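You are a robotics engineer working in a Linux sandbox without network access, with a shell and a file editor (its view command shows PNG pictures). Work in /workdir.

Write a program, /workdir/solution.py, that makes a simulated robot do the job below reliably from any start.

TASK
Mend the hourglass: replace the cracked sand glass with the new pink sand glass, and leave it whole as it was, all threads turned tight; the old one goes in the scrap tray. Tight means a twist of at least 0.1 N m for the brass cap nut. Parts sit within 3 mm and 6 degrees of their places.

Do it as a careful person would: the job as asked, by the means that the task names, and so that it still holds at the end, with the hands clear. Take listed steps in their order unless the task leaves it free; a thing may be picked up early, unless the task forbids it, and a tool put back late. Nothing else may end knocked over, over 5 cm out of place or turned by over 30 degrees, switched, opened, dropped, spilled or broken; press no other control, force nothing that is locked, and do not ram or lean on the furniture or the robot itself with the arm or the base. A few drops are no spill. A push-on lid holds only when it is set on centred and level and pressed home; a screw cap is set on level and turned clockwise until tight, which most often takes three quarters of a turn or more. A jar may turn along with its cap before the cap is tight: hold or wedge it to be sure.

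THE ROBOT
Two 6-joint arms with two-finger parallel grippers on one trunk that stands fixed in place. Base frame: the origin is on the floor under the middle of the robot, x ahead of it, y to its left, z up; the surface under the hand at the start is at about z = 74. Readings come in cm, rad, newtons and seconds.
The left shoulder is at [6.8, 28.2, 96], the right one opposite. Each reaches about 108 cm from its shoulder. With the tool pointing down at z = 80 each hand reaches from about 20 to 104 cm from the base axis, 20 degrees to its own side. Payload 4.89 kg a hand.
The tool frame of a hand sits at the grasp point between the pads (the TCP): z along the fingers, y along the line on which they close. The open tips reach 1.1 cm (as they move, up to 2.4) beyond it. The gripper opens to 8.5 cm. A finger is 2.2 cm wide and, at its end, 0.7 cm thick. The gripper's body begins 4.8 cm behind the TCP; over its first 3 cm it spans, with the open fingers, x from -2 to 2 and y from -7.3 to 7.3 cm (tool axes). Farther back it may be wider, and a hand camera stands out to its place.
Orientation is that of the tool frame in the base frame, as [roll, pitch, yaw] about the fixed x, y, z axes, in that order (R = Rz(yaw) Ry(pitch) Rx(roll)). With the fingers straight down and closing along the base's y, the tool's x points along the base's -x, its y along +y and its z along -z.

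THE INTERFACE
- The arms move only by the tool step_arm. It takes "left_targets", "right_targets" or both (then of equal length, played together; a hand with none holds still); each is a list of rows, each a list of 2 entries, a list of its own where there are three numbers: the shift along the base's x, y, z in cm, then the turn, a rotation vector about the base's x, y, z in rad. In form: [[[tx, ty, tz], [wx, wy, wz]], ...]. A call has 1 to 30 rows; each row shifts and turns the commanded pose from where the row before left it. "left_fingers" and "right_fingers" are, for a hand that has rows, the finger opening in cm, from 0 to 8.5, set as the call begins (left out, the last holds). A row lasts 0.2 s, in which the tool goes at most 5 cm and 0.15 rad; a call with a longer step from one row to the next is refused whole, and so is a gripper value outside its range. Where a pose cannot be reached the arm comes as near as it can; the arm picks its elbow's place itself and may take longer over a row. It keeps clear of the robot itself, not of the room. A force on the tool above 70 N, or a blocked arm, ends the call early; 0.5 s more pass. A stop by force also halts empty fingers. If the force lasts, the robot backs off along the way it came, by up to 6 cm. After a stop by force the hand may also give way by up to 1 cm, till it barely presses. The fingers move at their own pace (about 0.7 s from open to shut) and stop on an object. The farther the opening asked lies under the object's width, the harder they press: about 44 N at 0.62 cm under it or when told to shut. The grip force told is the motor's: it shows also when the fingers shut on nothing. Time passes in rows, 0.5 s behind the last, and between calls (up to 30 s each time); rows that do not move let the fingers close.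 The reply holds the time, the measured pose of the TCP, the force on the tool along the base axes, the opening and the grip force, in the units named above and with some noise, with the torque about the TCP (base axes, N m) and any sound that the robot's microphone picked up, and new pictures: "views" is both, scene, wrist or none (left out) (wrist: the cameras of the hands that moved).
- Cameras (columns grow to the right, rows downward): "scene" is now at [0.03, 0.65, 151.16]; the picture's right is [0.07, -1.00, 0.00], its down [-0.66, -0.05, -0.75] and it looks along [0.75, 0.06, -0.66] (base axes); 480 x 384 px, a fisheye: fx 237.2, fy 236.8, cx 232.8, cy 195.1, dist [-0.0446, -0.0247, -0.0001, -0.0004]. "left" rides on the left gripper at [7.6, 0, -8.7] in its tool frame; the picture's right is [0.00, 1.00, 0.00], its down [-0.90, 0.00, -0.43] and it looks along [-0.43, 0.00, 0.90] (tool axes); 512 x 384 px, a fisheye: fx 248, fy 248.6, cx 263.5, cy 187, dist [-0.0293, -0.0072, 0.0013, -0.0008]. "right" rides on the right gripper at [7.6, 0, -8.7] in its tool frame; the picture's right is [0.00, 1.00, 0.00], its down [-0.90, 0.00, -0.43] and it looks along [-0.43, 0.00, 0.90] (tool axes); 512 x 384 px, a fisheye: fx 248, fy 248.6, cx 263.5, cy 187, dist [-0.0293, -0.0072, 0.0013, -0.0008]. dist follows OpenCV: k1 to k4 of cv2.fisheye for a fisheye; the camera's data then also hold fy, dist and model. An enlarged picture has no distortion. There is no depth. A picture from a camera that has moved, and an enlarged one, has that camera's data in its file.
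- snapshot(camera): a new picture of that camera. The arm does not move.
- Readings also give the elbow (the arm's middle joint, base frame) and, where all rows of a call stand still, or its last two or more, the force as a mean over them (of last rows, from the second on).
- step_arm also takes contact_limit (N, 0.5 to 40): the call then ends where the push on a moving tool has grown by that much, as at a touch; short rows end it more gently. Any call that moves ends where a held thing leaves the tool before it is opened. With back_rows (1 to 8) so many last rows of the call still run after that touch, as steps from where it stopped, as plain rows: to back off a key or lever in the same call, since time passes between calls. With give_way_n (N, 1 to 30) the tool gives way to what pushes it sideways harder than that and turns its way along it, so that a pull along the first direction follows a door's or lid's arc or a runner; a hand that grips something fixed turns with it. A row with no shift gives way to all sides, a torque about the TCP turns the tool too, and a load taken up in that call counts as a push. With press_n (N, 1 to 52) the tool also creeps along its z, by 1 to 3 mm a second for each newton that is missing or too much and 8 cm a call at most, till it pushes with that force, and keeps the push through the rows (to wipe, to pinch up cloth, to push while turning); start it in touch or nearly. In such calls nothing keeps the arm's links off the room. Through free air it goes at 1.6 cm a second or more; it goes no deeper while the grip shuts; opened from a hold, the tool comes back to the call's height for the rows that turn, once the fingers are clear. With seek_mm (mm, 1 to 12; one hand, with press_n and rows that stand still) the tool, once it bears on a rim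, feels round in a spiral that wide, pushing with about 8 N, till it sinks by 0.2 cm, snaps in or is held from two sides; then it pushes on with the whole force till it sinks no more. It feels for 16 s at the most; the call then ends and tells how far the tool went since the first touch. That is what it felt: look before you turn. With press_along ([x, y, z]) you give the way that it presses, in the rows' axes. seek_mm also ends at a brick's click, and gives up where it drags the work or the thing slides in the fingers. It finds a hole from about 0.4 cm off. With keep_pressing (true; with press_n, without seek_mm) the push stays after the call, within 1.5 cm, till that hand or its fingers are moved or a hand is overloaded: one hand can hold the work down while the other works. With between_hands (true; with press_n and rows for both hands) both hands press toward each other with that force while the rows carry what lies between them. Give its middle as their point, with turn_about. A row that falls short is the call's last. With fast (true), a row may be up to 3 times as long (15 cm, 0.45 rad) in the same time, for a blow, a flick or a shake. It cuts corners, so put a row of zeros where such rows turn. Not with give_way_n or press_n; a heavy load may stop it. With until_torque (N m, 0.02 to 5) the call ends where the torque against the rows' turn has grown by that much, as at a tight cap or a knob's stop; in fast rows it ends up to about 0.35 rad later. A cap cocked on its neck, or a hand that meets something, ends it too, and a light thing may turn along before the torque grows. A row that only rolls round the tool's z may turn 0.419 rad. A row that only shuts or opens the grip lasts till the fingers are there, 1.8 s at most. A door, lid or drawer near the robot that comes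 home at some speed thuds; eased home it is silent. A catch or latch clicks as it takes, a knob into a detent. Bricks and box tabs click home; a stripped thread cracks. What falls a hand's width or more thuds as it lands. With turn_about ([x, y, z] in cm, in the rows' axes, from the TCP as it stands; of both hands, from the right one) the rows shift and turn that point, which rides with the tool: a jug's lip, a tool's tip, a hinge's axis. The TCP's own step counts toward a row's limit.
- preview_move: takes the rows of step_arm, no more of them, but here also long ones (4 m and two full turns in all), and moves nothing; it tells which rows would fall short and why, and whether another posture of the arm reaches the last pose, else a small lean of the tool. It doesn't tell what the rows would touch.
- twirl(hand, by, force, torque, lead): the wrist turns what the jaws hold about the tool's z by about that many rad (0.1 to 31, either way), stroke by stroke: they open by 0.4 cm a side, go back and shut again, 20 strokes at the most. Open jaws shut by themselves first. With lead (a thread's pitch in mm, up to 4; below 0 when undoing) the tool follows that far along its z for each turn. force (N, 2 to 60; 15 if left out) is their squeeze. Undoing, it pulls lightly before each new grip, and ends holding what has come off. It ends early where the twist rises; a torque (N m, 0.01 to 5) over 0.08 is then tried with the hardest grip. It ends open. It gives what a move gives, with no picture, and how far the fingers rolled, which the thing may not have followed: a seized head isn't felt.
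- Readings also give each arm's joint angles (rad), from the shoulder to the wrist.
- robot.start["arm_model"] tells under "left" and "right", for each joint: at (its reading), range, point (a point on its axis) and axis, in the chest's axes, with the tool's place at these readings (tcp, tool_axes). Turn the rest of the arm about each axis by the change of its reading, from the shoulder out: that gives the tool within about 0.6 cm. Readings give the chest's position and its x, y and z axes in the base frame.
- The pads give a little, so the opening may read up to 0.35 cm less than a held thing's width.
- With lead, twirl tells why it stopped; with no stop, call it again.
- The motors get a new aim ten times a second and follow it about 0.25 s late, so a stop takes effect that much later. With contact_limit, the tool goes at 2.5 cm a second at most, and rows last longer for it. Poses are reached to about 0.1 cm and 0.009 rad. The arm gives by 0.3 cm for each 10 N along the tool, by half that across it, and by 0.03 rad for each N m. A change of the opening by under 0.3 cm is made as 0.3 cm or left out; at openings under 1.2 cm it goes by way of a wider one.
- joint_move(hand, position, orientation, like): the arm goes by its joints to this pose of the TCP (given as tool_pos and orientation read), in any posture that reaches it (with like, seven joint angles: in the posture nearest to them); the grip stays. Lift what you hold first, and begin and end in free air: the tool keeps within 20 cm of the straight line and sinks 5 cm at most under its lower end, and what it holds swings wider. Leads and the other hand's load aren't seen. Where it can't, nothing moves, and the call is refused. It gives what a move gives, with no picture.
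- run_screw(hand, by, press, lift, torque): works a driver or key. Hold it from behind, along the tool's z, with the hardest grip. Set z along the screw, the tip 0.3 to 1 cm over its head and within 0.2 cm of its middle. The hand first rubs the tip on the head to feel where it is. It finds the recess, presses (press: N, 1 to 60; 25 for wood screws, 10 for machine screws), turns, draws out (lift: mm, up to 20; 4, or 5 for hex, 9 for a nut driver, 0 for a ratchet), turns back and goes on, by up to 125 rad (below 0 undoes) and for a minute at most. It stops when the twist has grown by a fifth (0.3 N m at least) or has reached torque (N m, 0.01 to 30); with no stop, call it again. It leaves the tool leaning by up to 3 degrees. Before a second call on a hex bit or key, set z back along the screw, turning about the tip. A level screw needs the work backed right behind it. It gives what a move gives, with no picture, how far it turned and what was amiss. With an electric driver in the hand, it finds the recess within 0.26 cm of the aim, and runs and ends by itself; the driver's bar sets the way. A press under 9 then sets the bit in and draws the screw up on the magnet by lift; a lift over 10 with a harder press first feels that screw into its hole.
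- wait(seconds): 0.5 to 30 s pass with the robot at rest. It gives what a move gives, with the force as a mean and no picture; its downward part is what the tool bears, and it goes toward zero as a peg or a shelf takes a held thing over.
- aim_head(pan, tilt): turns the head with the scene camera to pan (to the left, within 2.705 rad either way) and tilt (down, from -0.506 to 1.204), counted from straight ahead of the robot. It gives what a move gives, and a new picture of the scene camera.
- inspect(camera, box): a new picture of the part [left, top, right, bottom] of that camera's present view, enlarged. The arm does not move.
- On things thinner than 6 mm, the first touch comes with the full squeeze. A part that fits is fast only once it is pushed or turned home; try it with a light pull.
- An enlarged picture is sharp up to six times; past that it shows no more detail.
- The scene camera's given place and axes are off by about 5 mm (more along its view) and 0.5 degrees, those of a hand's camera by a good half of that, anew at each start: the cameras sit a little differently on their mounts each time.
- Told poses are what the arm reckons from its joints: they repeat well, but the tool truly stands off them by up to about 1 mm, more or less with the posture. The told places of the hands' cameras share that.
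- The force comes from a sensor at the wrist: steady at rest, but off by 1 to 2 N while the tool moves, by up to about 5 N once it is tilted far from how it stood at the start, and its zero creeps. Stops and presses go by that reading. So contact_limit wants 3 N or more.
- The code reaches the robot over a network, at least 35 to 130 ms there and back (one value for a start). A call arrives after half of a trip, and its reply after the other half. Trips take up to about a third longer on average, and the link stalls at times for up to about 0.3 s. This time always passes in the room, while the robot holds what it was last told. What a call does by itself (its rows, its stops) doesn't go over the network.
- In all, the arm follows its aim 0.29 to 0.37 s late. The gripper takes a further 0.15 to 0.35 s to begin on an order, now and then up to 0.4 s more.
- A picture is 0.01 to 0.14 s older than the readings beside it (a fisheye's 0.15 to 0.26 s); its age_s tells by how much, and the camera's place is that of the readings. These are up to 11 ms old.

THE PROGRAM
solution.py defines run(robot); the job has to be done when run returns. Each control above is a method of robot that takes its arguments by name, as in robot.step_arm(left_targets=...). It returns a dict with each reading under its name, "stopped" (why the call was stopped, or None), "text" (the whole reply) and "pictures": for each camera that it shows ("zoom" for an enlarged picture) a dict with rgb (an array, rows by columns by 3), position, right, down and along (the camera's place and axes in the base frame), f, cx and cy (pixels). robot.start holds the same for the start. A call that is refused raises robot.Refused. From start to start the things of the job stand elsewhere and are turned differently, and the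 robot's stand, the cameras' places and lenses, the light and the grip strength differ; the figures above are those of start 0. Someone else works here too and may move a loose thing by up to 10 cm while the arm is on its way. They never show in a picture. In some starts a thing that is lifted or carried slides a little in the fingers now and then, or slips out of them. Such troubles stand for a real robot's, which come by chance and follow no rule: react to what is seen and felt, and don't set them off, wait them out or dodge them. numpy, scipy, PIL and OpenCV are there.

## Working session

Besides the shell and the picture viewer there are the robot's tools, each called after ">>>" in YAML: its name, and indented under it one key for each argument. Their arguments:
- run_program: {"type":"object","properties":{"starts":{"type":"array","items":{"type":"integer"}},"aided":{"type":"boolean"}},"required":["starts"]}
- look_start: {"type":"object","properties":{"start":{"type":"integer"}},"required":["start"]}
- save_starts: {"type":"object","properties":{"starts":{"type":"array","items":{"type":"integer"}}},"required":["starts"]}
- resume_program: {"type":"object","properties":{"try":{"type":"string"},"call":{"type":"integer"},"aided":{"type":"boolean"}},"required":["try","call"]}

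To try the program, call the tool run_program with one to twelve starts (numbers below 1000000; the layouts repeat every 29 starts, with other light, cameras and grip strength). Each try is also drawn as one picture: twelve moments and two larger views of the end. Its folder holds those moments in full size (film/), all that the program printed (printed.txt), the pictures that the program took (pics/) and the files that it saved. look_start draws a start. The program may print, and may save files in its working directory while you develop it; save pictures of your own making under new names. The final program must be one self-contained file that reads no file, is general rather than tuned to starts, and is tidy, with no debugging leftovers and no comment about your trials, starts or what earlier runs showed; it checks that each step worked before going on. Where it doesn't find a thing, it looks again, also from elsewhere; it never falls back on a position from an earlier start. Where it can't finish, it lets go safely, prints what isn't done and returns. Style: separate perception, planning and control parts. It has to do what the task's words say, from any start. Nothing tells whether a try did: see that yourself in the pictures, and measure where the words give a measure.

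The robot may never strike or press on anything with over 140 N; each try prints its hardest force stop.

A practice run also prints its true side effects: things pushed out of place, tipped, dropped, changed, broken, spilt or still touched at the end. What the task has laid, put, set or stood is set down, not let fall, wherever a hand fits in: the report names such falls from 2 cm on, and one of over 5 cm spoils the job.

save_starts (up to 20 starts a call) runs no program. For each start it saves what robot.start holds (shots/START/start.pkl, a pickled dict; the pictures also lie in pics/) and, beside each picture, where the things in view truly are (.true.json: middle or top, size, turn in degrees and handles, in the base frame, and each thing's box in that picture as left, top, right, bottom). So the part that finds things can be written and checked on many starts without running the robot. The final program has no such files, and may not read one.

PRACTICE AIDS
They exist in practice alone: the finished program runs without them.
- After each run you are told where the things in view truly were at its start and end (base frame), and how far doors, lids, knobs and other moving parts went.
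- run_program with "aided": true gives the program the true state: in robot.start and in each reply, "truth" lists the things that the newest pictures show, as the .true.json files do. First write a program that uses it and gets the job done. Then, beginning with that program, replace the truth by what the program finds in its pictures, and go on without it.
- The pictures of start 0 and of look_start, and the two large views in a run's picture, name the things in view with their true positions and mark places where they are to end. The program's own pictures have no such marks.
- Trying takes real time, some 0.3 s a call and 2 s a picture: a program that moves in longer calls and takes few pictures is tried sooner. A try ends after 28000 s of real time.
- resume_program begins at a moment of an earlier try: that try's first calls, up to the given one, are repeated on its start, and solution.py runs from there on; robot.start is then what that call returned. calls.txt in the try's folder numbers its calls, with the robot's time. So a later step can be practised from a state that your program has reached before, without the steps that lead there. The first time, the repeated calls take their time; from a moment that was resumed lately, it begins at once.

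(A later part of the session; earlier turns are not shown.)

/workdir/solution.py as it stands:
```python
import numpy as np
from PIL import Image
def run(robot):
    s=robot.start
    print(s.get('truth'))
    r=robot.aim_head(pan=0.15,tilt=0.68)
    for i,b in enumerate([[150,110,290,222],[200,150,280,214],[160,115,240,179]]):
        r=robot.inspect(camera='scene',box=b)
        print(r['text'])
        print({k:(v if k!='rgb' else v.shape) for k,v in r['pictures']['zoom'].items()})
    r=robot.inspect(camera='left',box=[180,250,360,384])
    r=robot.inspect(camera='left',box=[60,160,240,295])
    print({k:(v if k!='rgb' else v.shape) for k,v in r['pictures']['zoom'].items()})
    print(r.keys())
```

>>> run_program:
  starts: [0]
  aided: true

```text
start 0: the program ran to its end; ended at 2 s after 6 calls; force stops 0; side effects: none; picture: runs/004_start0/film.png
truly, at the start (base frame, cm): hourglass frame middle [82.2, 6.3, 83.2], turned -92.0 degrees; pink sand glass middle [88.6, 19.1, 81.2], turned -92.0 degrees; hourglass end plate middle [82.1, 6.3, 90.7], turned -92.0 degrees; brass cap nut middle [79.9, 10.5, 91.9], turned -92.0 degrees; brass cap nut middle [79.7, 2.4, 91.9], turned -92.0 degrees; cracked sand glass middle [82.2, 6.3, 83.0], turned -92.0 degrees; scrap tray top [84.4, -13.8, 75.1], turned -92.0 degrees
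truly, at the end (base frame, cm): hourglass frame middle [82.2, 6.3, 83.2], turned -92.0 degrees; pink sand glass middle [88.6, 19.1, 81.2], turned -92.0 degrees; hourglass end plate middle [82.1, 6.3, 90.7], turned -92.0 degrees; brass cap nut middle [86.8, 6.2, 91.9], turned -92.0 degrees; brass cap nut middle [79.9, 10.5, 91.9], turned -92.0 degrees; brass cap nut middle [79.7, 2.4, 91.9], turned -92.0 degrees; cracked sand glass middle [82.2, 6.3, 83.0], turned -92.0 degrees; scrap tray top [84.4, -13.8, 75.1], turned -92.0 degrees
[{'name': 'hourglass frame', 'centre': [82.2, 6.3, 83.2], 'size': [12.0, 12.0, 17.0], 'yaw': -92.0, 'tilt': 0, 'foot_top_z': [74.7, 91.7]}, {'name': 'pink sand glass', 'centre': [88.6, 19.1, 81.2], 'size': [4.9, 4.9, 13.1], 'yaw': -92.0, 'tilt': 0, 'foot_top_z': [74.7, 87.8]}, {'name': 'hourglass end plate', 'centre': [82.1, 6.3, 90.7], 'size': [11.8, 12.0, 3.5], 'yaw': -92.0, 'tilt': 0, 'foot_top_z': [89.0, 92.5]}, {'name': 'brass cap nut', 'centre': [79.9, 10.5, 91.9], 'size': [2.1, 2.1, 2.0], 'yaw': -92.0, 'tilt': 0, 'foot_top_z': [90.9, 92.9]}, {'name': 'brass cap nut', 'centre': [79.7, 2.4, 91.9], 'size': [2.1, 2.1, 2.0], 'yaw': -92.0, 'tilt': 0, 'foot_top_z': [90.9, 92.9]}, {'name': 'cracked sand glass', 'centre': [82.2, 6.3, 83.0], 'size': [4.9, 4.9, 13.1], 'yaw': -92.0, 'tilt': 0, 'foot_top_z': [76.5, 89.6]}, {'name': 'scrap tray', 'top': [84.4, -13.8, 75.1], 'size': [11.2, 17.2], 'yaw': -92.0}]
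3.12 times; it has an f, cx and cy of its own
{'position': array([1.4000e-01, 1.3100e+00, 1.5155e+02]), 'right': array([ 0.1483, -0.9889,  0.    ]), 'down': array([-0.6228, -0.0934, -0.7768]), 'along': array([ 0.7682,  0.1152, -0.6298]), 'f': 741.2, 'cx': 287.0, 'cy': 343.3, 'age_s': 0.222, 'rgb': (480, 480, 3)}
5.85 times; it has an f, cx and cy of its own
{'position': array([1.4000e-01, 1.3100e+00, 1.5155e+02]), 'right': array([ 0.1483, -0.9889,  0.    ]), 'down': array([-0.6228, -0.0934, -0.7768]), 'along': array([ 0.7682,  0.1152, -0.6298]), 'f': 1387.1, 'cx': 195.9, 'cy': 319.7, 'age_s': 0.229, 'rgb': (480, 480, 3)}
5.53 times; it has an f, cx and cy of its own
{'position': array([1.4000e-01, 1.3100e+00, 1.5155e+02]), 'right': array([ 0.1483, -0.9889,  0.    ]), 'down': array([-0.6228, -0.0934, -0.7768]), 'along': array([ 0.7682,  0.1152, -0.6298]), 'f': 1310.9, 'cx': 438.3, 'cy': 526.1, 'age_s': 0.226, 'rgb': (480, 480, 3)}
{'position': array([ 54.3 ,  31.86, 121.92]), 'right': array([4.e-04, 1.e+00, 0.e+00]), 'down': array([ 9.026e-01, -4.000e-04,  4.305e-01]), 'along': array([ 4.305e-01, -2.000e-04, -9.026e-01]), 'f': 439.0, 'cx': 553.9, 'cy': 141.9, 'age_s': 0.203, 'rgb': (512, 512, 3)}
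dict_keys(['stopped', 'text', '1.77 times; it has an f, cx and cy of its own', 'truth', 'pictures'])
```

```bash
cd /workdir; ls -R runs/004_start0; cat runs/004_start0/calls.txt
```

```text
runs/004_start0:
calls.txt
film
film.png
pics
printed.txt
solution.py

runs/004_start0/film:
00_0s.png
01_0s.png
02_0s.png
03_1s.png
04_1s.png
05_1s.png
06_1s.png
07_1s.png
08_1s.png
09_2s.png
10_2s.png
11_2s.png

runs/004_start0/pics:
000_left.json
000_left.png
000_right.json
000_right.png
000_scene.json
000_scene.png
001_scene.json
001_scene.png
002_zoom.json
002_zoom.png
003_zoom.json
003_zoom.png
004_zoom.json
004_zoom.png
005_zoom.json
005_zoom.png
006_zoom.json
006_zoom.png
1 1.1 s aim_head
2 1.3 s inspect
3 1.4 s inspect
4 1.5 s inspect
5 1.7 s inspect
6 1.8 s inspect
```

View /workdir/runs/004_start0/pics/002_zoom.png

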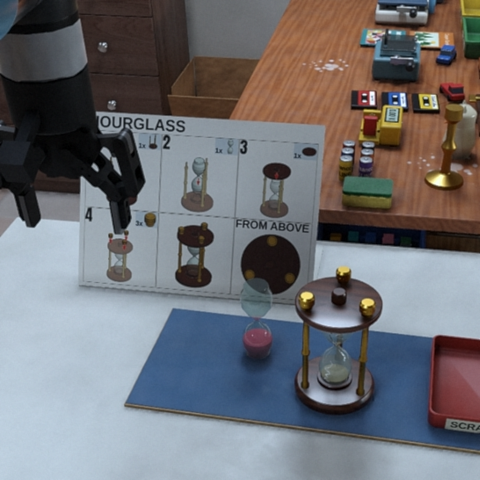

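View /workdir/runs/004_start0/pics/003_zoom.png

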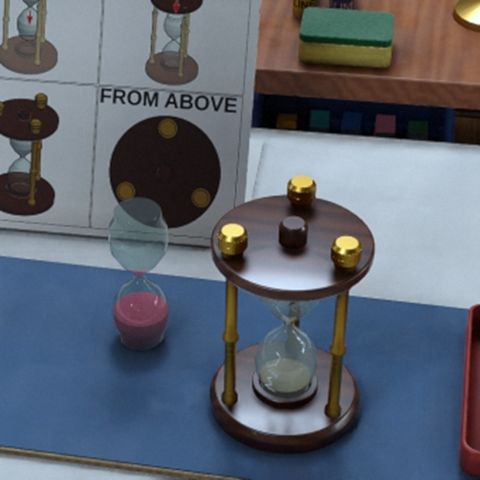

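View /workdir/runs/004_start0/pics/004_zoom.png

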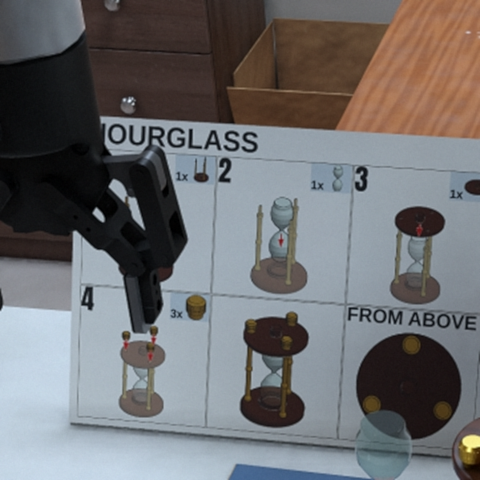

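View /workdir/runs/004_start0/pics/006_zoom.png

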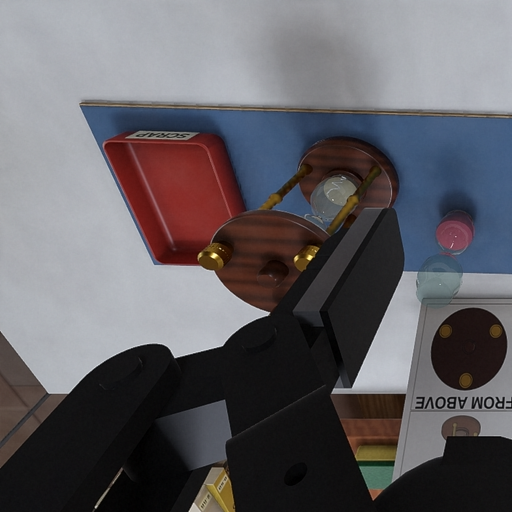

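View /workdir/runs/004_start0/film.png

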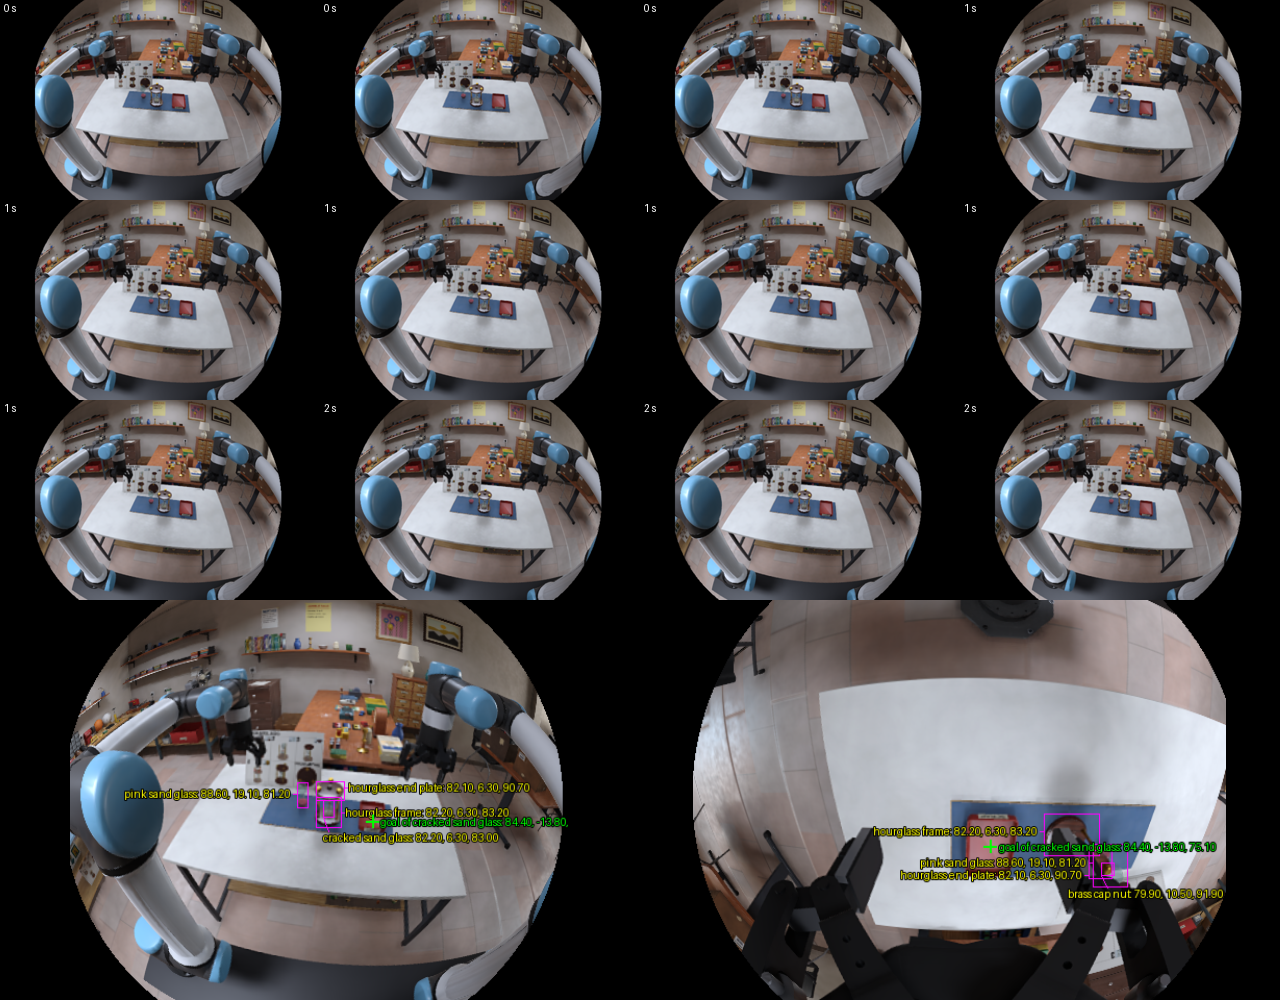

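```bash
cd /workdir; mkdir -p tmp; cat > /tmp/m.py <<'E'
import json,pickle,numpy as np,cv2
from PIL import Image
ims=[]
for s in range(29):
    d=pickle.load(open(f'shots/{s}/start.pkl','rb'))
    im=d['pictures']['scene']['rgb']
    th=json.load(open(f'shots/{s}/pics/000_scene.true.json'))['things']
    b=[t['box'] for t in th if t['name']=='hourglass frame' and 'box' in t]
    cx,cy=((b[0][0]+b[0][2])//2,(b[0][1]+b[0][3])//2) if b else (240,192)
    p=cv2.copyMakeBorder(im,100,100,100,100,0)
    c=p[cy+100-70:cy+100+50,cx+100-80:cx+100+80]
    c=cv2.resize(c,None,fx=2,fy=2,interpolation=cv2.INTER_CUBIC)
    cv2.putText(c,str(s),(5,20),0,0.7,(255,255,0),2)
    ims.append(c)
    p=d['pictures']
    print(s,[ (k,p[k]['f'],p[k]['cx'],p[k]['cy'],p[k]['rgb'].shape,p[k].get('model')) for k in p], p['scene']['position'])
ims.append(ims[0]*0)
Image.fromarray(np.vstack([np.hstack(ims[i:i+5]) for i in range(0,30,5)])).save('tmp/m.png')
E
python3 /tmp/m.py
```

```text
0 [('scene', 237.2, 232.8, 195.1, (384, 480, 3), 'fisheye'), ('right', 248.0, 263.5, 187.0, (384, 512, 3), 'fisheye'), ('left', 248.0, 263.5, 187.0, (384, 512, 3), 'fisheye')] [3.0000e-02 6.5000e-01 1.5116e+02]
1 [('scene', 237.2, 232.8, 195.1, (384, 480, 3), 'fisheye'), ('right', 248.0, 263.5, 187.0, (384, 512, 3), 'fisheye'), ('left', 248.0, 263.5, 187.0, (384, 512, 3), 'fisheye')] [ -0.46  -0.17 150.26]
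2 [('scene', 237.2, 232.8, 195.1, (384, 480, 3), 'fisheye'), ('right', 248.0, 263.5, 187.0, (384, 512, 3), 'fisheye'), ('left', 248.0, 263.5, 187.0, (384, 512, 3), 'fisheye')] [-1.400e-01  1.800e-01  1.508e+02]
3 [('scene', 237.2, 232.8, 195.1, (384, 480, 3), 'fisheye'), ('right', 248.0, 263.5, 187.0, (384, 512, 3), 'fisheye'), ('left', 248.0, 263.5, 187.0, (384, 512, 3), 'fisheye')] [ -0.53  -3.02 151.08]
4 [('scene', 237.2, 232.8, 195.1, (384, 480, 3), 'fisheye'), ('right', 248.0, 263.5, 187.0, (384, 512, 3), 'fisheye'), ('left', 248.0, 263.5, 187.0, (384, 512, 3), 'fisheye')] [ 3.0000e-02 -6.9000e-01  1.5119e+02]
5 [('scene', 237.2, 232.8, 195.1, (384, 480, 3), 'fisheye'), ('right', 248.0, 263.5, 187.0, (384, 512, 3), 'fisheye'), ('left', 248.0, 263.5, 187.0, (384, 512, 3), 'fisheye')] [2.0000e-01 7.0000e-02 1.5146e+02]
6 [('scene', 237.2, 232.8, 195.1, (384, 480, 3), 'fisheye'), ('right', 248.0, 263.5, 187.0, (384, 512, 3), 'fisheye'), ('left', 248.0, 263.5, 187.0, (384, 512, 3), 'fisheye')] [1.4000e-01 7.6000e-01 1.5139e+02]
7 [('scene', 237.2, 232.8, 195.1, (384, 480, 3), 'fisheye'), ('right', 248.0, 263.5, 187.0, (384, 512, 3), 'fisheye'), ('left', 248.0, 263.5, 187.0, (384, 512, 3), 'fisheye')] [ -0.6    0.92 150.13]
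8 [('scene', 237.2, 232.8, 195.1, (384, 480, 3), 'fisheye'), ('right', 248.0, 263.5, 187.0, (384, 512, 3), 'fisheye'), ('left', 248.0, 263.5, 187.0, (384, 512, 3), 'fisheye')] [1.3000e-01 1.1000e-01 1.5132e+02]
9 [('scene', 237.2, 232.8, 195.1, (384, 480, 3), 'fisheye'), ('right', 248.0, 263.5, 187.0, (384, 512, 3), 'fisheye'), ('left', 248.0, 263.5, 187.0, (384, 512, 3), 'fisheye')] [ -1.24   1.89 149.49]
10 [('scene', 237.2, 232.8, 195.1, (384, 480, 3), 'fisheye'), ('right', 248.0, 263.5, 187.0, (384, 512, 3), 'fisheye'), ('left', 248.0, 263.5, 187.0, (384, 512, 3), 'fisheye')] [ -1.3    3.7  150.32]
11 [('scene', 237.2, 232.8, 195.1, (384, 480, 3), 'fisheye'), ('right', 248.0, 263.5, 187.0, (384, 512, 3), 'fisheye'), ('left', 248.0, 263.5, 187.0, (384, 512, 3), 'fisheye')] [ -0.66  -0.72 150.  ]
12 [('scene', 237.2, 232.8, 195.1, (384, 480, 3), 'fisheye'), ('right', 248.0, 263.5, 187.0, (384, 512, 3), 'fisheye'), ('left', 248.0, 263.5, 187.0, (384, 512, 3), 'fisheye')] [-1.50e-01 -1.45e+00  1.51e+02]
13 [('scene', 237.2, 232.8, 195.1, (384, 480, 3), 'fisheye'), ('right', 248.0, 263.5, 187.0, (384, 512, 3), 'fisheye'), ('left', 248.0, 263.5, 187.0, (384, 512, 3), 'fisheye')] [ -0.17   3.22 151.99]
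14 [('scene', 237.2, 232.8, 195.1, (384, 480, 3), 'fisheye'), ('right', 248.0, 263.5, 187.0, (384, 512, 3), 'fisheye'), ('left', 248.0, 263.5, 187.0, (384, 512, 3), 'fisheye')] [ -0.23  -1.29 150.8 ]
15 [('scene', 237.2, 232.8, 195.1, (384, 480, 3), 'fisheye'), ('right', 248.0, 263.5, 187.0, (384, 512, 3), 'fisheye'), ('left', 248.0, 263.5, 187.0, (384, 512, 3), 'fisheye')] [1.5000e-01 4.1000e-01 1.5137e+02]
16 [('scene', 237.2, 232.8, 195.1, (384, 480, 3), 'fisheye'), ('right', 248.0, 263.5, 187.0, (384, 512, 3), 'fisheye'), ('left', 248.0, 263.5, 187.0, (384, 512, 3), 'fisheye')] [4.0000e-02 1.0400e+00 1.5125e+02]
17 [('scene', 237.2, 232.8, 195.1, (384, 480, 3), 'fisheye'), ('right', 248.0, 263.5, 187.0, (384, 512, 3), 'fisheye'), ('left', 248.0, 263.5, 187.0, (384, 512, 3), 'fisheye')] [  0.26   0.46 151.61]
18 [('scene', 237.2, 232.8, 195.1, (384, 480, 3), 'fisheye'), ('right', 248.0, 263.5, 187.0, (384, 512, 3), 'fisheye'), ('left', 248.0, 263.5, 187.0, (384, 512, 3), 'fisheye')] [ -0.72  -5.01 152.94]
19 [('scene', 237.2, 232.8, 195.1, (384, 480, 3), 'fisheye'), ('right', 248.0, 263.5, 187.0, (384, 512, 3), 'fisheye'), ('left', 248.0, 263.5, 187.0, (384, 512, 3), 'fisheye')] [4.0000e-02 5.2000e-01 1.5116e+02]
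20 [('scene', 237.2, 232.8, 195.1, (384, 480, 3), 'fisheye'), ('right', 248.0, 263.5, 187.0, (384, 512, 3), 'fisheye'), ('left', 248.0, 263.5, 187.0, (384, 512, 3), 'fisheye')] [1.0000e-02 8.8000e-01 1.5116e+02]
21 [('scene', 237.2, 232.8, 195.1, (384, 480, 3), 'fisheye'), ('right', 248.0, 263.5, 187.0, (384, 512, 3), 'fisheye'), ('left', 248.0, 263.5, 187.0, (384, 512, 3), 'fisheye')] [1.0000e-01 1.1900e+00 1.5143e+02]
22 [('scene', 237.2, 232.8, 195.1, (384, 480, 3), 'fisheye'), ('right', 248.0, 263.5, 187.0, (384, 512, 3), 'fisheye'), ('left', 248.0, 263.5, 187.0, (384, 512, 3), 'fisheye')] [ 1.1000e-01 -4.5000e-01  1.5129e+02]
23 [('scene', 237.2, 232.8, 195.1, (384, 480, 3), 'fisheye'), ('right', 248.0, 263.5, 187.0, (384, 512, 3), 'fisheye'), ('left', 248.0, 263.5, 187.0, (384, 512, 3), 'fisheye')] [ -1.07  -1.56 149.63]
24 [('scene', 237.2, 232.8, 195.1, (384, 480, 3), 'fisheye'), ('right', 248.0, 263.5, 187.0, (384, 512, 3), 'fisheye'), ('left', 248.0, 263.5, 187.0, (384, 512, 3), 'fisheye')] [ 9.0000e-02 -1.0300e+00  1.5135e+02]
25 [('scene', 237.2, 232.8, 195.1, (384, 480, 3), 'fisheye'), ('right', 248.0, 263.5, 187.0, (384, 512, 3), 'fisheye'), ('left', 248.0, 263.5, 187.0, (384, 512, 3), 'fisheye')] [ -0.46  -0.75 150.31]
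26 [('scene', 237.2, 232.8, 195.1, (384, 480, 3), 'fisheye'), ('right', 248.0, 263.5, 187.0, (384, 512, 3), 'fisheye'), ('left', 248.0, 263.5, 187.0, (384, 512, 3), 'fisheye')] [  0.28   0.5  151.67]
27 [('scene', 237.2, 232.8, 195.1, (384, 480, 3), 'fisheye'), ('right', 248.0, 263.5, 187.0, (384, 512, 3), 'fisheye'), ('left', 248.0, 263.5, 187.0, (384, 512, 3), 'fisheye')] [  0.36   3.61 154.83]
28 [('scene', 237.2, 232.8, 195.1, (384, 480, 3), 'fisheye'), ('right', 248.0, 263.5, 187.0, (384, 512, 3), 'fisheye'), ('left', 248.0, 263.5, 187.0, (384, 512, 3), 'fisheye')] [  0.18  -0.54 151.47]
```

View /workdir/tmp/m.png

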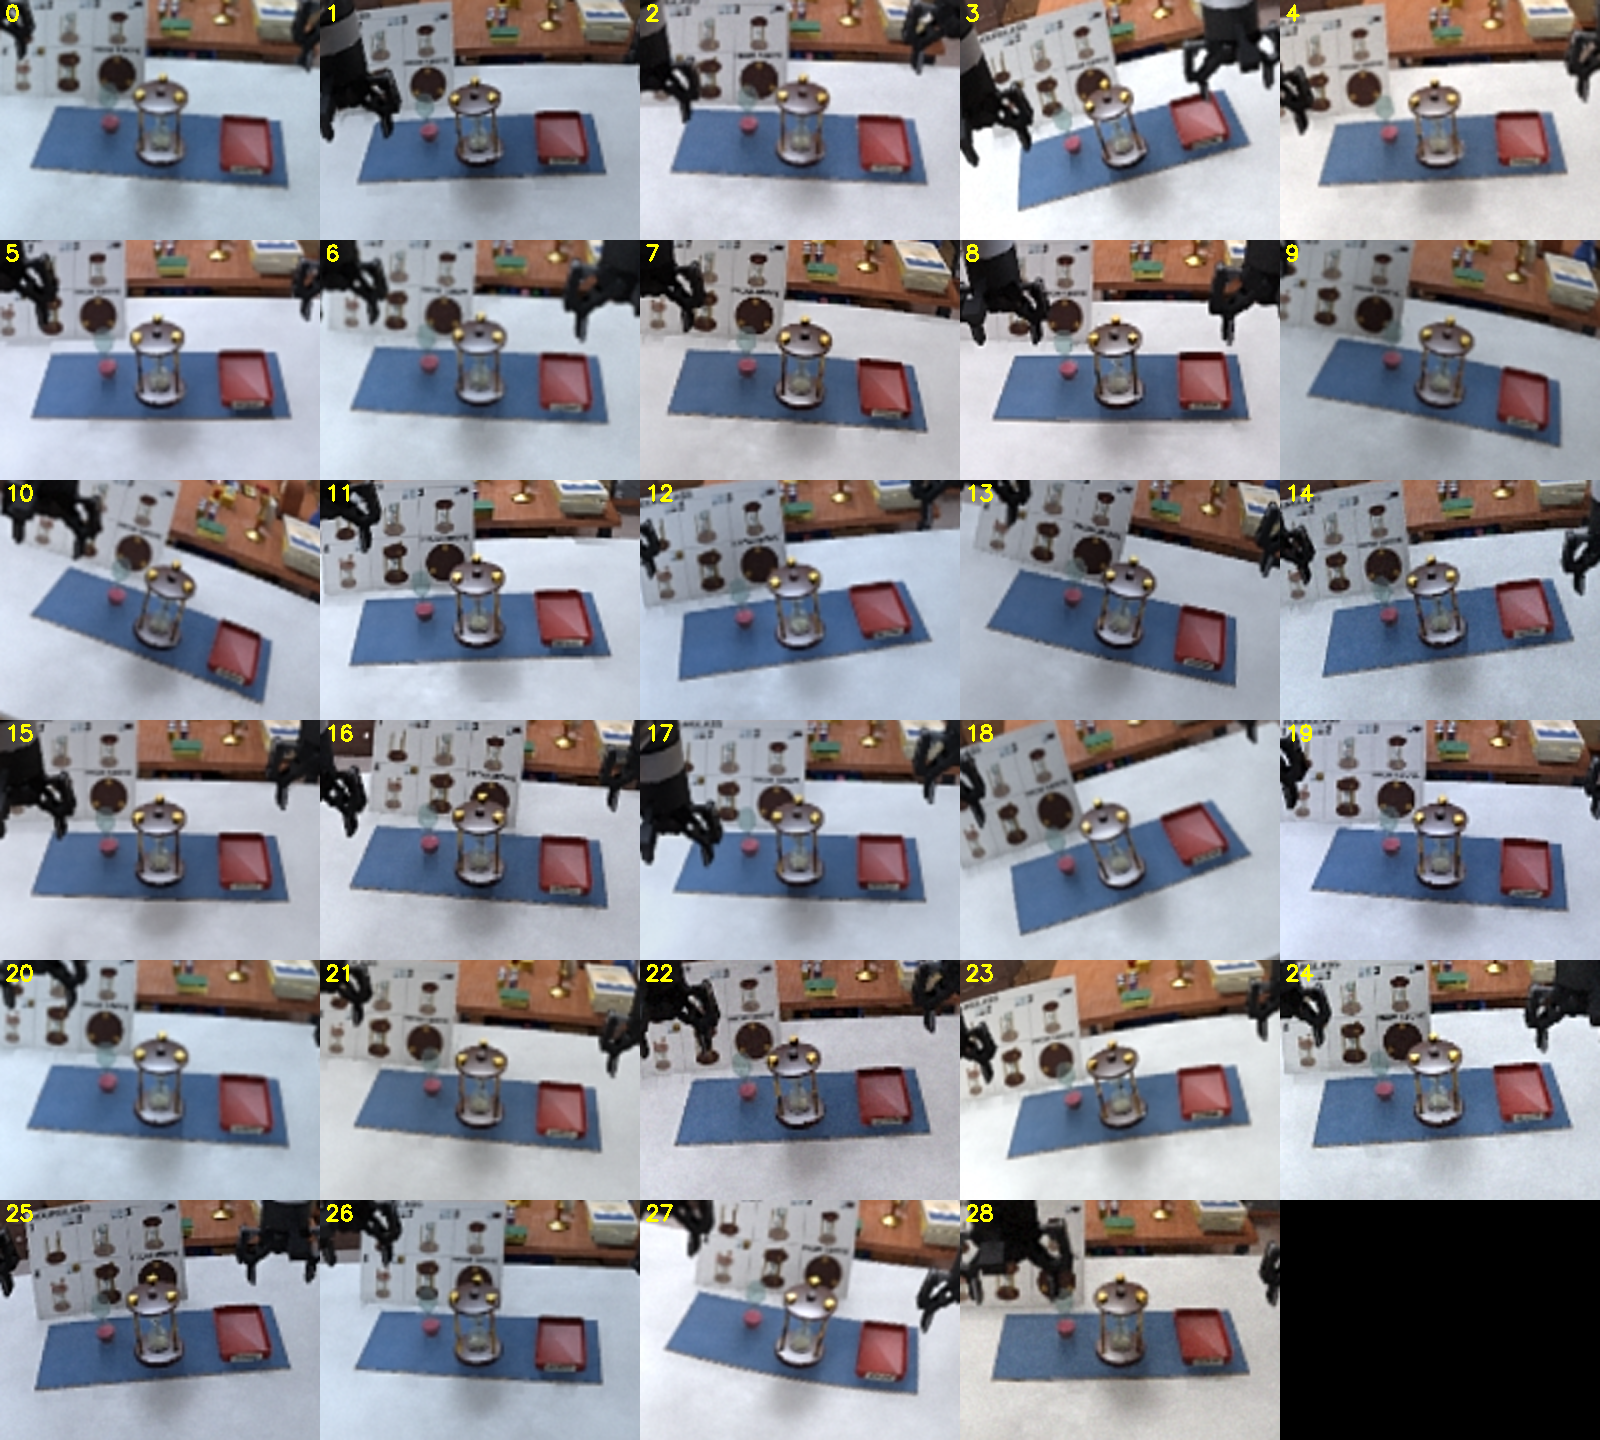

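```bash
cd /workdir; mkdir -p dev; cat > dev/lib0.py <<'E'
import numpy as np, cv2, json, time
from scipy.spatial.transform import Rotation as Rot
np.set_printoptions(precision=3, suppress=True, linewidth=200)
DOWN=np.array([[-1.,0,0],[0,1,0],[0,0,-1]])
def Rz(a): return Rot.from_euler('z',a).as_matrix()
def Ry(a): return Rot.from_euler('y',a).as_matrix()
def Rx(a): return Rot.from_euler('x',a).as_matrix()
def ori(yaw=0,lean=0):
    return Rz(np.radians(yaw))@Ry(-np.radians(lean))@DOWN
class Bot:
    def __init__(s,robot):
        s.r=robot; s.st=dict(robot.start); s.n=0
    def up(s,rep,tag=''):
        s.n+=1
        s.st.update(rep); s.last=rep
        return rep
    def pos(s,h): return np.array(s.st[h+'_tool_pos'],float)
    def rot(s,h): return Rot.from_euler('xyz',s.st[h+'_orientation']).as_matrix()
    def show(s,h,tag=''):
        t=s.st
        print(f"[{s.n}] {tag} t={t['time_s']} {h} p={t[h+'_tool_pos']} o={t[h+'_orientation']} F={t[h+'_contact_force']} M={t[h+'_moment']} w={t[h+'_grip_width']} g={t[h+'_grip_force']} stop={s.last.get('stopped')}")
        extra=[l for l in s.last['text'].split('\n') if not l.startswith(('left_','right_','time_s','chest','head pan'))]
        if extra: print('      ',extra)
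    def move(s,h,p=None,R=None,f=None,step=3.0,turn=0.14,tag='',quiet=False,**kw):
        p=s.pos(h) if p is None else np.array(p,float)
        R=s.rot(h) if R is None else R
        d=p-s.pos(h); w=Rot.from_matrix(R@s.rot(h).T).as_rotvec()
        n=int(max(1,np.ceil(np.linalg.norm(d)/step),np.ceil(np.linalg.norm(w)/turn)))
        rows=[[(d/n).tolist(),(w/n).tolist()]]*n
        while rows:
            a={h+'_targets':rows[:30]}; rows=rows[30:]
            if f is not None: a[h+'_fingers']=f
            rep=s.up(s.r.step_arm(**a,**kw))
            if rep['stopped']: break
        if not quiet: s.show(h,tag)
        return rep
    def grip(s,h,f,n=1,tag='grip'):
        rep=s.up(s.r.step_arm(**{h+'_targets':[[[0,0,0],[0,0,0]]]*n,h+'_fingers':f})); s.show(h,tag); return rep
    def snap(s,c):
        rep=s.up(s.r.snapshot(camera=c)); return rep['pictures'][c]
    def cam(s,h):
        R=s.rot(h); p=s.pos(h)
        c=dict(s.r.start['pictures'][h]) if h in s.r.start['pictures'] else dict(f=248.,fy=248.6,cx=263.5,cy=187.,dist=[-0.0293,-0.0072,0.0013,-0.0008],model='fisheye')
        c.update(position=p+R@[7.6,0,-8.7],right=R@[0,1,0],down=R@[-0.9026,0,-0.4305],along=R@[-0.4305,0,0.9026])
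        return c
    def zoom(s,h,P,half,c=None):
        u=project(c or s.cam(h),np.array([P]))[0]
        b=[int(max(0,u[0]-half)),int(max(0,u[1]-half)),int(min(511 if h!='scene' else 479,u[0]+half)),int(min(383,u[1]+half))]
        rep=s.up(s.r.inspect(camera=h,box=b)); print(f'[{s.n}] zoom',h,b,rep['text'][:40]); return rep['pictures']['zoom']
def project(c,P):
    P=np.atleast_2d(P)-np.array(c['position'])
    x,y,z=P@np.array(c['right']),P@np.array(c['down']),P@np.array(c['along'])
    if c.get('model')=='fisheye':
        r=np.hypot(x,y); th=np.arctan2(r,z); k=c['dist']
        td=th*(1+k[0]*th**2+k[1]*th**4+k[2]*th**6+k[3]*th**8); sc=td/np.maximum(r,1e-9)
        return np.c_[c['cx']+c['f']*x*sc,c['cy']+c['fy']*y*sc]
    return np.c_[c['cx']+c['f']*x/z,c['cy']+c['f']*y/z]
E
cat > dev/e1.py <<'E'
def run(robot):
    b=Bot(robot); h='left'
    C=np.array([82.2,6.3,0])
    b.move(h,[70,6.3,102],ori(0,0)); b.snap(h); b.zoom(h,C+[0,0,91],60)
    b.move(h,[80,6.3,99],ori(0,0)); b.snap(h); b.zoom(h,C+[0,0,91],110)
    b.move(h,[68,6.3,100],ori(0,0))
    b.move(h,[66,6.3,84],ori(0,60)); b.snap(h); b.zoom(h,C+[0,0,84],110); b.zoom(h,C+[0,0,91],60); b.zoom(h,C+[0,0,77],60)
    b.move(h,[72,19,86],ori(0,60)); b.snap(h); b.zoom(h,[88.6,19.1,81],70)
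    b.move(h,[70,25,105],ori(0,0)); b.snap(h); b.zoom(h,[100,25,80],90)
    print(b.st['text'])
    for tgt in ([86.9,6.2,93.4],[88,6.2,93.4],[89,6.2,93.4],[90,6.2,93.4],[92,6.2,93.4]):
        r=robot.preview_move(left_targets=[[(np.array(tgt)-b.pos(h)).tolist(),[0,0,0]]]); print(tgt,r['text'])
E
cat dev/lib0.py dev/e1.py > solution.py
```

```text
(no output)
```

>>> run_program:
  starts: [0]
  aided: true

```text
start 0: the program ran to its end; ended at 15 s after 23 calls; force stops 0; side effects: none; picture: runs/005_start0/film.png
truly, at the start (base frame, cm): hourglass frame middle [82.2, 6.3, 83.2], turned -92.0 degrees; pink sand glass middle [88.6, 19.1, 81.2], turned -92.0 degrees; hourglass end plate middle [82.1, 6.3, 90.7], turned -92.0 degrees; brass cap nut middle [79.9, 10.5, 91.9], turned -92.0 degrees; brass cap nut middle [79.7, 2.4, 91.9], turned -92.0 degrees; cracked sand glass middle [82.2, 6.3, 83.0], turned -92.0 degrees; scrap tray top [84.4, -13.8, 75.1], turned -92.0 degrees
truly, at the end (base frame, cm): hourglass frame middle [82.2, 6.3, 83.2], turned -92.0 degrees; pink sand glass middle [88.6, 19.1, 81.2], turned -92.0 degrees; hourglass end plate middle [82.1, 6.3, 90.7], turned -92.0 degrees; brass cap nut middle [79.9, 10.5, 91.9], turned -92.0 degrees; brass cap nut middle [79.7, 2.4, 91.9], turned -92.0 degrees; cracked sand glass middle [82.2, 6.3, 83.0], turned -92.0 degrees; scrap tray top [84.4, -13.8, 75.1], turned -92.0 degrees; blue work board middle [85.2, 6.2, 74.3], turned -92.0 degrees
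low a turn about the tool's z of: [3.316, -2.618]"]
[3] zoom left [203, 212, 323, 332] 3.52 times; it has an f, cx and cy of it
[4]  t=4.6 left p=[79.96, 6.31, 98.93] o=[3.141, -0.002, 3.141] F=[-0.1, -0.3, 0.0] M=[0.02, 0.03, 0.01] w=8.52 g=0.0 stop=None
       ["left joints allow a turn about the tool's z of: [3.316, -2.618]"]
[6] zoom left [153, 99, 373, 319] 1.90 times; it has an f, cx and cy of it
[7]  t=6.7 left p=[68.07, 6.38, 100.05] o=[3.141, 0.002, 3.141] F=[0.4, -0.8, 0.4] M=[0.13, 0.08, 0.01] w=8.52 g=0.0 stop=None
       ["left joints allow a turn about the tool's z of: [3.316, -2.618]"]
[8]  t=9.1 left p=[65.96, 6.27, 83.99] o=[-3.129, 1.044, -3.131] F=[3.1, 0.8, -0.7] M=[-0.04, 0.21, -0.12] w=8.52 g=0.0 stop=None
       ["left joints allow a turn about the tool's z of: [3.316, -2.793]"]
[10] zoom left [153, 117, 373, 337] 1.82 times; it has an f, cx and cy of it
[11] zoom left [203, 226, 323, 346] 3.32 times; it has an f, cx and cy of it
[12] zoom left [204, 104, 324, 224] 4.00 times; it has an f, cx and cy of it
[13]  t=11.4 left p=[72.0, 19.01, 86.01] o=[3.135, 1.053, 3.136] F=[2.9, -0.1, -0.5] M=[0.03, 0.2, -0.01] w=8.52 g=0.0 stop=None
       ["left joints allow a turn about the tool's z of: [3.142, -2.967]"]
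[15] zoom left [194, 111, 334, 251] 3.42 times; it has an f, cx and cy of it
[16]  t=14.1 left p=[69.94, 24.99, 104.97] o=[-3.138, 0.003, -3.14] F=[0.6, -0.2, -0.4] M=[0.01, 0.1, 0.01] w=8.52 g=0.1 stop=None
       ["left joints allow a turn about the tool's z of: [2.967, -2.967]"]
[18] zoom left [173, 194, 353, 374] 2.04 times; it has an f, cx and cy of it
2.04 times; it has an f, cx and cy of its own
[86.9, 6.2, 93.4] every row is in reach
[88, 6.2, 93.4] every row is in reach
[89, 6.2, 93.4] left hand would fall short: row 1 (row 1: joint 3 at its end (1 is at the shoulder); short by 0.7 cm and 0.0 rad; no clear posture reaches the last pose from here; it does with the tool turned by [0.0, -0.524, 0.0] rad about the base axes)
[90, 6.2, 93.4] left hand would fall short: row 1 (row 1: joint 3 at its end (1 is at the shoulder); short by 1.9 cm and 0.0 rad; no clear posture reaches the last pose from here; it does with the tool turned by [0.0, -0.524, 0.0] rad about the base axes)
[92, 6.2, 93.4] left hand would fall short: row 1 (row 1: joint 3 at its end (1 is at the shoulder); short by 4.3 cm and 0.0 rad; no clear posture reaches the last pose from here; it does with the tool turned by [0.0, -0.524, 0.0] rad about the base axes)
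```

```bash
cd /workdir; ls runs/*/pics | tail -40
```

```text
003_zoom.json
003_zoom.png
004_zoom.json
004_zoom.png
005_zoom.json
005_zoom.png
006_zoom.json
006_zoom.png

runs/005_start0/pics:
000_left.json
000_left.png
000_right.json
000_right.png
000_scene.json
000_scene.png
002_left.json
002_left.png
003_zoom.json
003_zoom.png
005_left.json
005_left.png
006_zoom.json
006_zoom.png
010_left.json
010_left.png
011_zoom.json
011_zoom.png
012_zoom.json
012_zoom.png
013_zoom.json
013_zoom.png
015_left.json
015_left.png
016_zoom.json
016_zoom.png
019_left.json
019_left.png
020_zoom.json
020_zoom.png
```

```bash
cd /workdir; cat > dev/mont.py <<'E'
import sys,numpy as np,cv2
out=sys.argv[1]; cols=int(sys.argv[2]); fs=sys.argv[3:]
ims=[]
for f in fs:
    im=cv2.imread(f); c=np.zeros((512,512,3),np.uint8)
    s=min(512/im.shape[0],512/im.shape[1],1)
    if s<1: im=cv2.resize(im,None,fx=s,fy=s,interpolation=cv2.INTER_AREA)
    c[:im.shape[0],:im.shape[1]]=im; cv2.putText(c,f.split('/')[-1][:-4],(4,16),0,0.5,(0,255,255),1); ims.append(c)
while len(ims)%cols: ims.append(ims[0]*0)
cv2.imwrite(out,np.vstack([np.hstack(ims[i:i+cols]) for i in range(0,len(ims),cols)]))
E
P=runs/005_start0/pics; python3 dev/mont.py tmp/a.png 3 $P/002_left.png $P/003_zoom.png $P/005_left.png $P/006_zoom.png $P/010_left.png $P/011_zoom.png;  python3 dev/mont.py tmp/b.png 3 $P/012_zoom.png $P/013_zoom.png $P/015_left.png $P/016_zoom.png $P/019_left.png $P/020_zoom.png
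```

```text
(no output)
```

View /workdir/tmp/a.png

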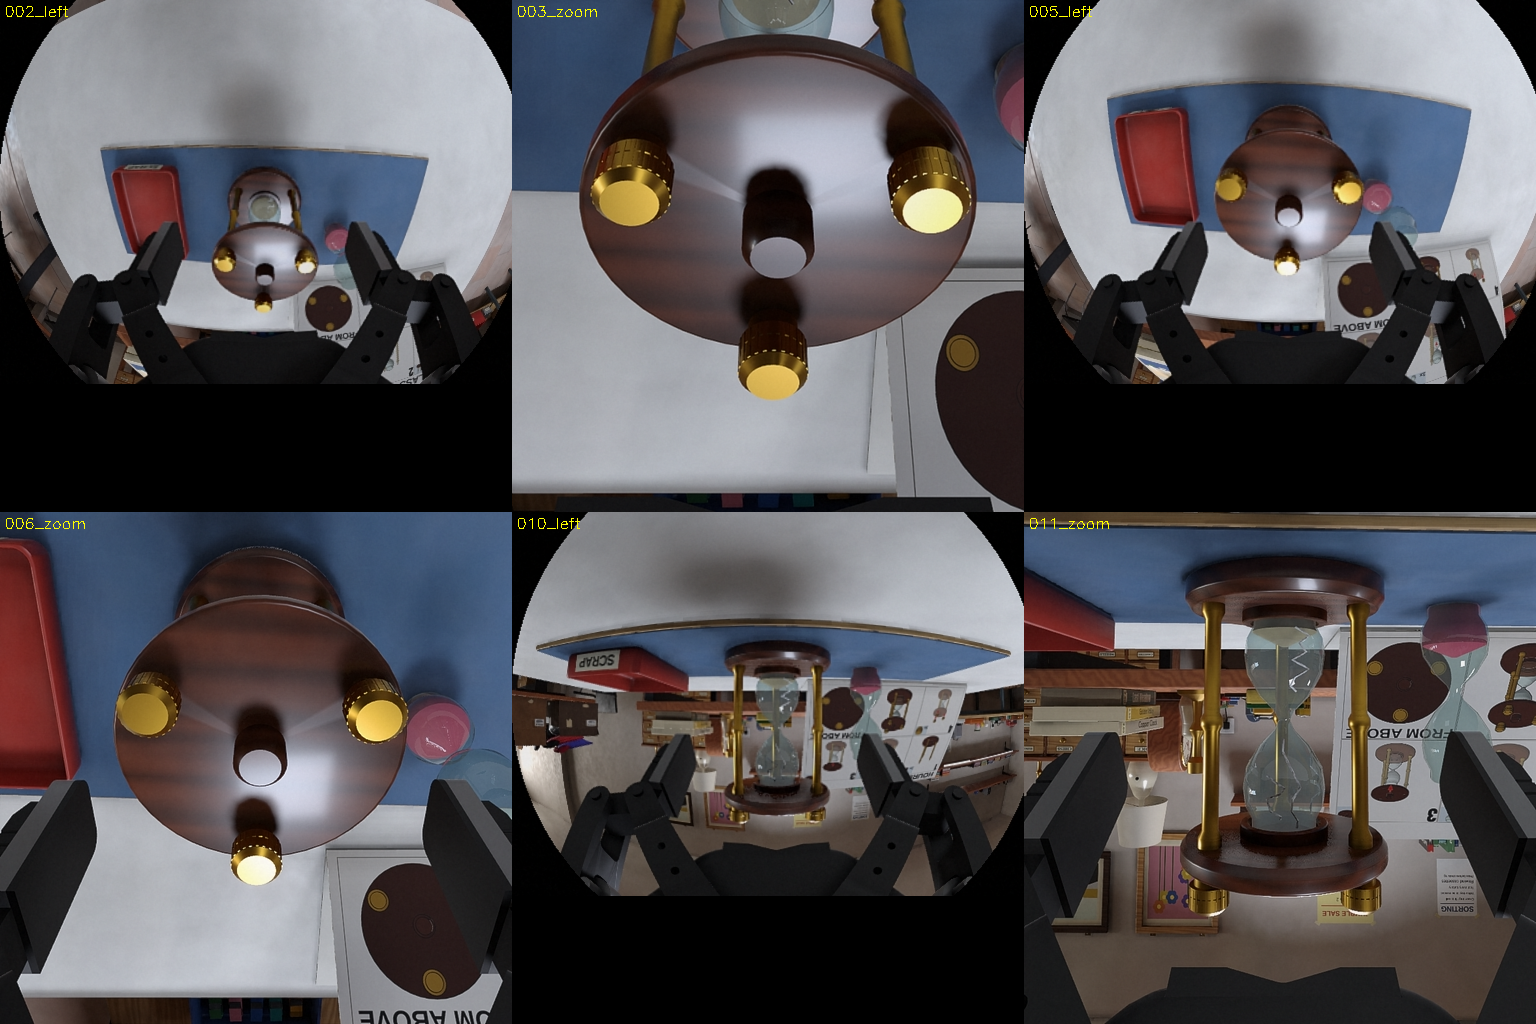

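View /workdir/tmp/b.png

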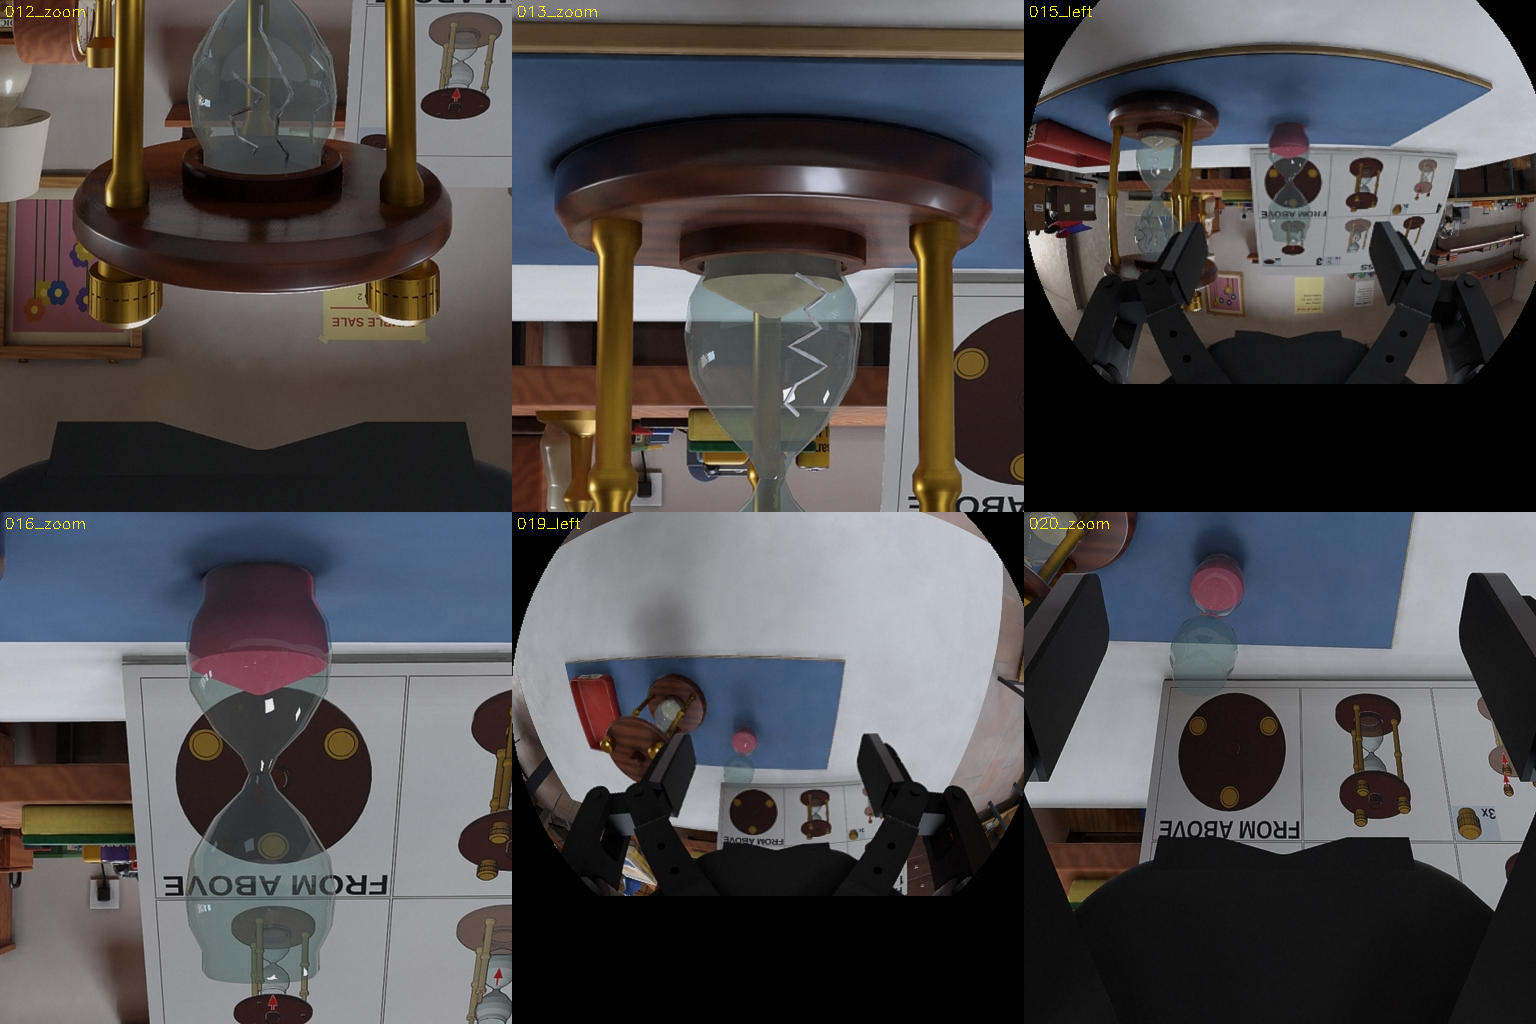

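```bash
cd /workdir; cat >> dev/lib0.py <<'E'
def truth(b,rep=None,cam=None):
    if cam: rep=b.up(b.r.snapshot(camera=cam))
    T=(rep or b.last).get('truth') or []
    for t in T: print('     T',t['name'],t.get('centre',t.get('top')),t.get('yaw'),t.get('tilt'),{k:v for k,v in t.items() if k not in('name','centre','top','yaw','tilt','box','size')})
    return T
def get(T,name): return [np.array(t['centre']) for t in T if t['name']==name and 'centre' in t]
E
cat > dev/e2.py <<'E'
def run(robot):
    b=Bot(robot); h='left'
    C=np.array([82.15,6.3,0])
    b.move(h,[62,28,79],ori(0,0),f=0)
    for f in (0,2.0,3.0,4.9):
        b.move(h,[62,28,77.2],ori(0,0),f=f,quiet=True); b.grip(h,f,4)
        b.move(h,[62,28,75],ori(0,0),step=0.15,contact_limit=4,tag=f'touch {f}')
        b.up(robot.wait(seconds=0.5)); b.show(h)
    b.move(h,[62,28,99],ori(0,0),f=3.2)
    b.move(h,C+[0,0,97],ori(0,0))
    b.move(h,C+[0,0,93.5],ori(0,0),step=1); b.move(h,C+[0,0,93.5],ori(0,0),step=1)
    b.grip(h,0); b.snap(h)
    b.up(robot.wait(seconds=0.5)); b.show(h)
    b.move(h,C+[0,0,94.6],step=0.4)
    b.up(robot.wait(seconds=1)); b.show(h,'lifted')
    truth(b,cam='scene')
    b.move(h,[64,8,94.4],ori(0,0),step=2)
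    truth(b,cam='scene')
    b.move(h,[64,8,92.4],ori(0,0),step=0.2,contact_limit=5)
    b.up(robot.wait(seconds=0.5)); b.show(h)
    b.grip(h,3.2,3)
    b.move(h,[64,8,97],ori(0,0))
    T=truth(b,cam=h)
    N=min(get(T,'brass cap nut'),key=lambda p:p[0]-p[1])
    b.move(h,[N[0],N[1],96],ori(0,0))
    b.move(h,[N[0],N[1],N[2]+1.65],ori(0,0),step=1);b.move(h,[N[0],N[1],N[2]+1.65],ori(0,0),step=1)
    b.snap(h)
    for i in range(6):
        rep=b.up(robot.twirl(hand=h,by=-3.14,force=15,lead=-1.0)); b.show(h,'twirl'); print(list(rep.keys()) if i==0 else '')
        truth(b,cam=h)
E
cat dev/lib0.py dev/e2.py > solution.py
```

```text
(no output)
```

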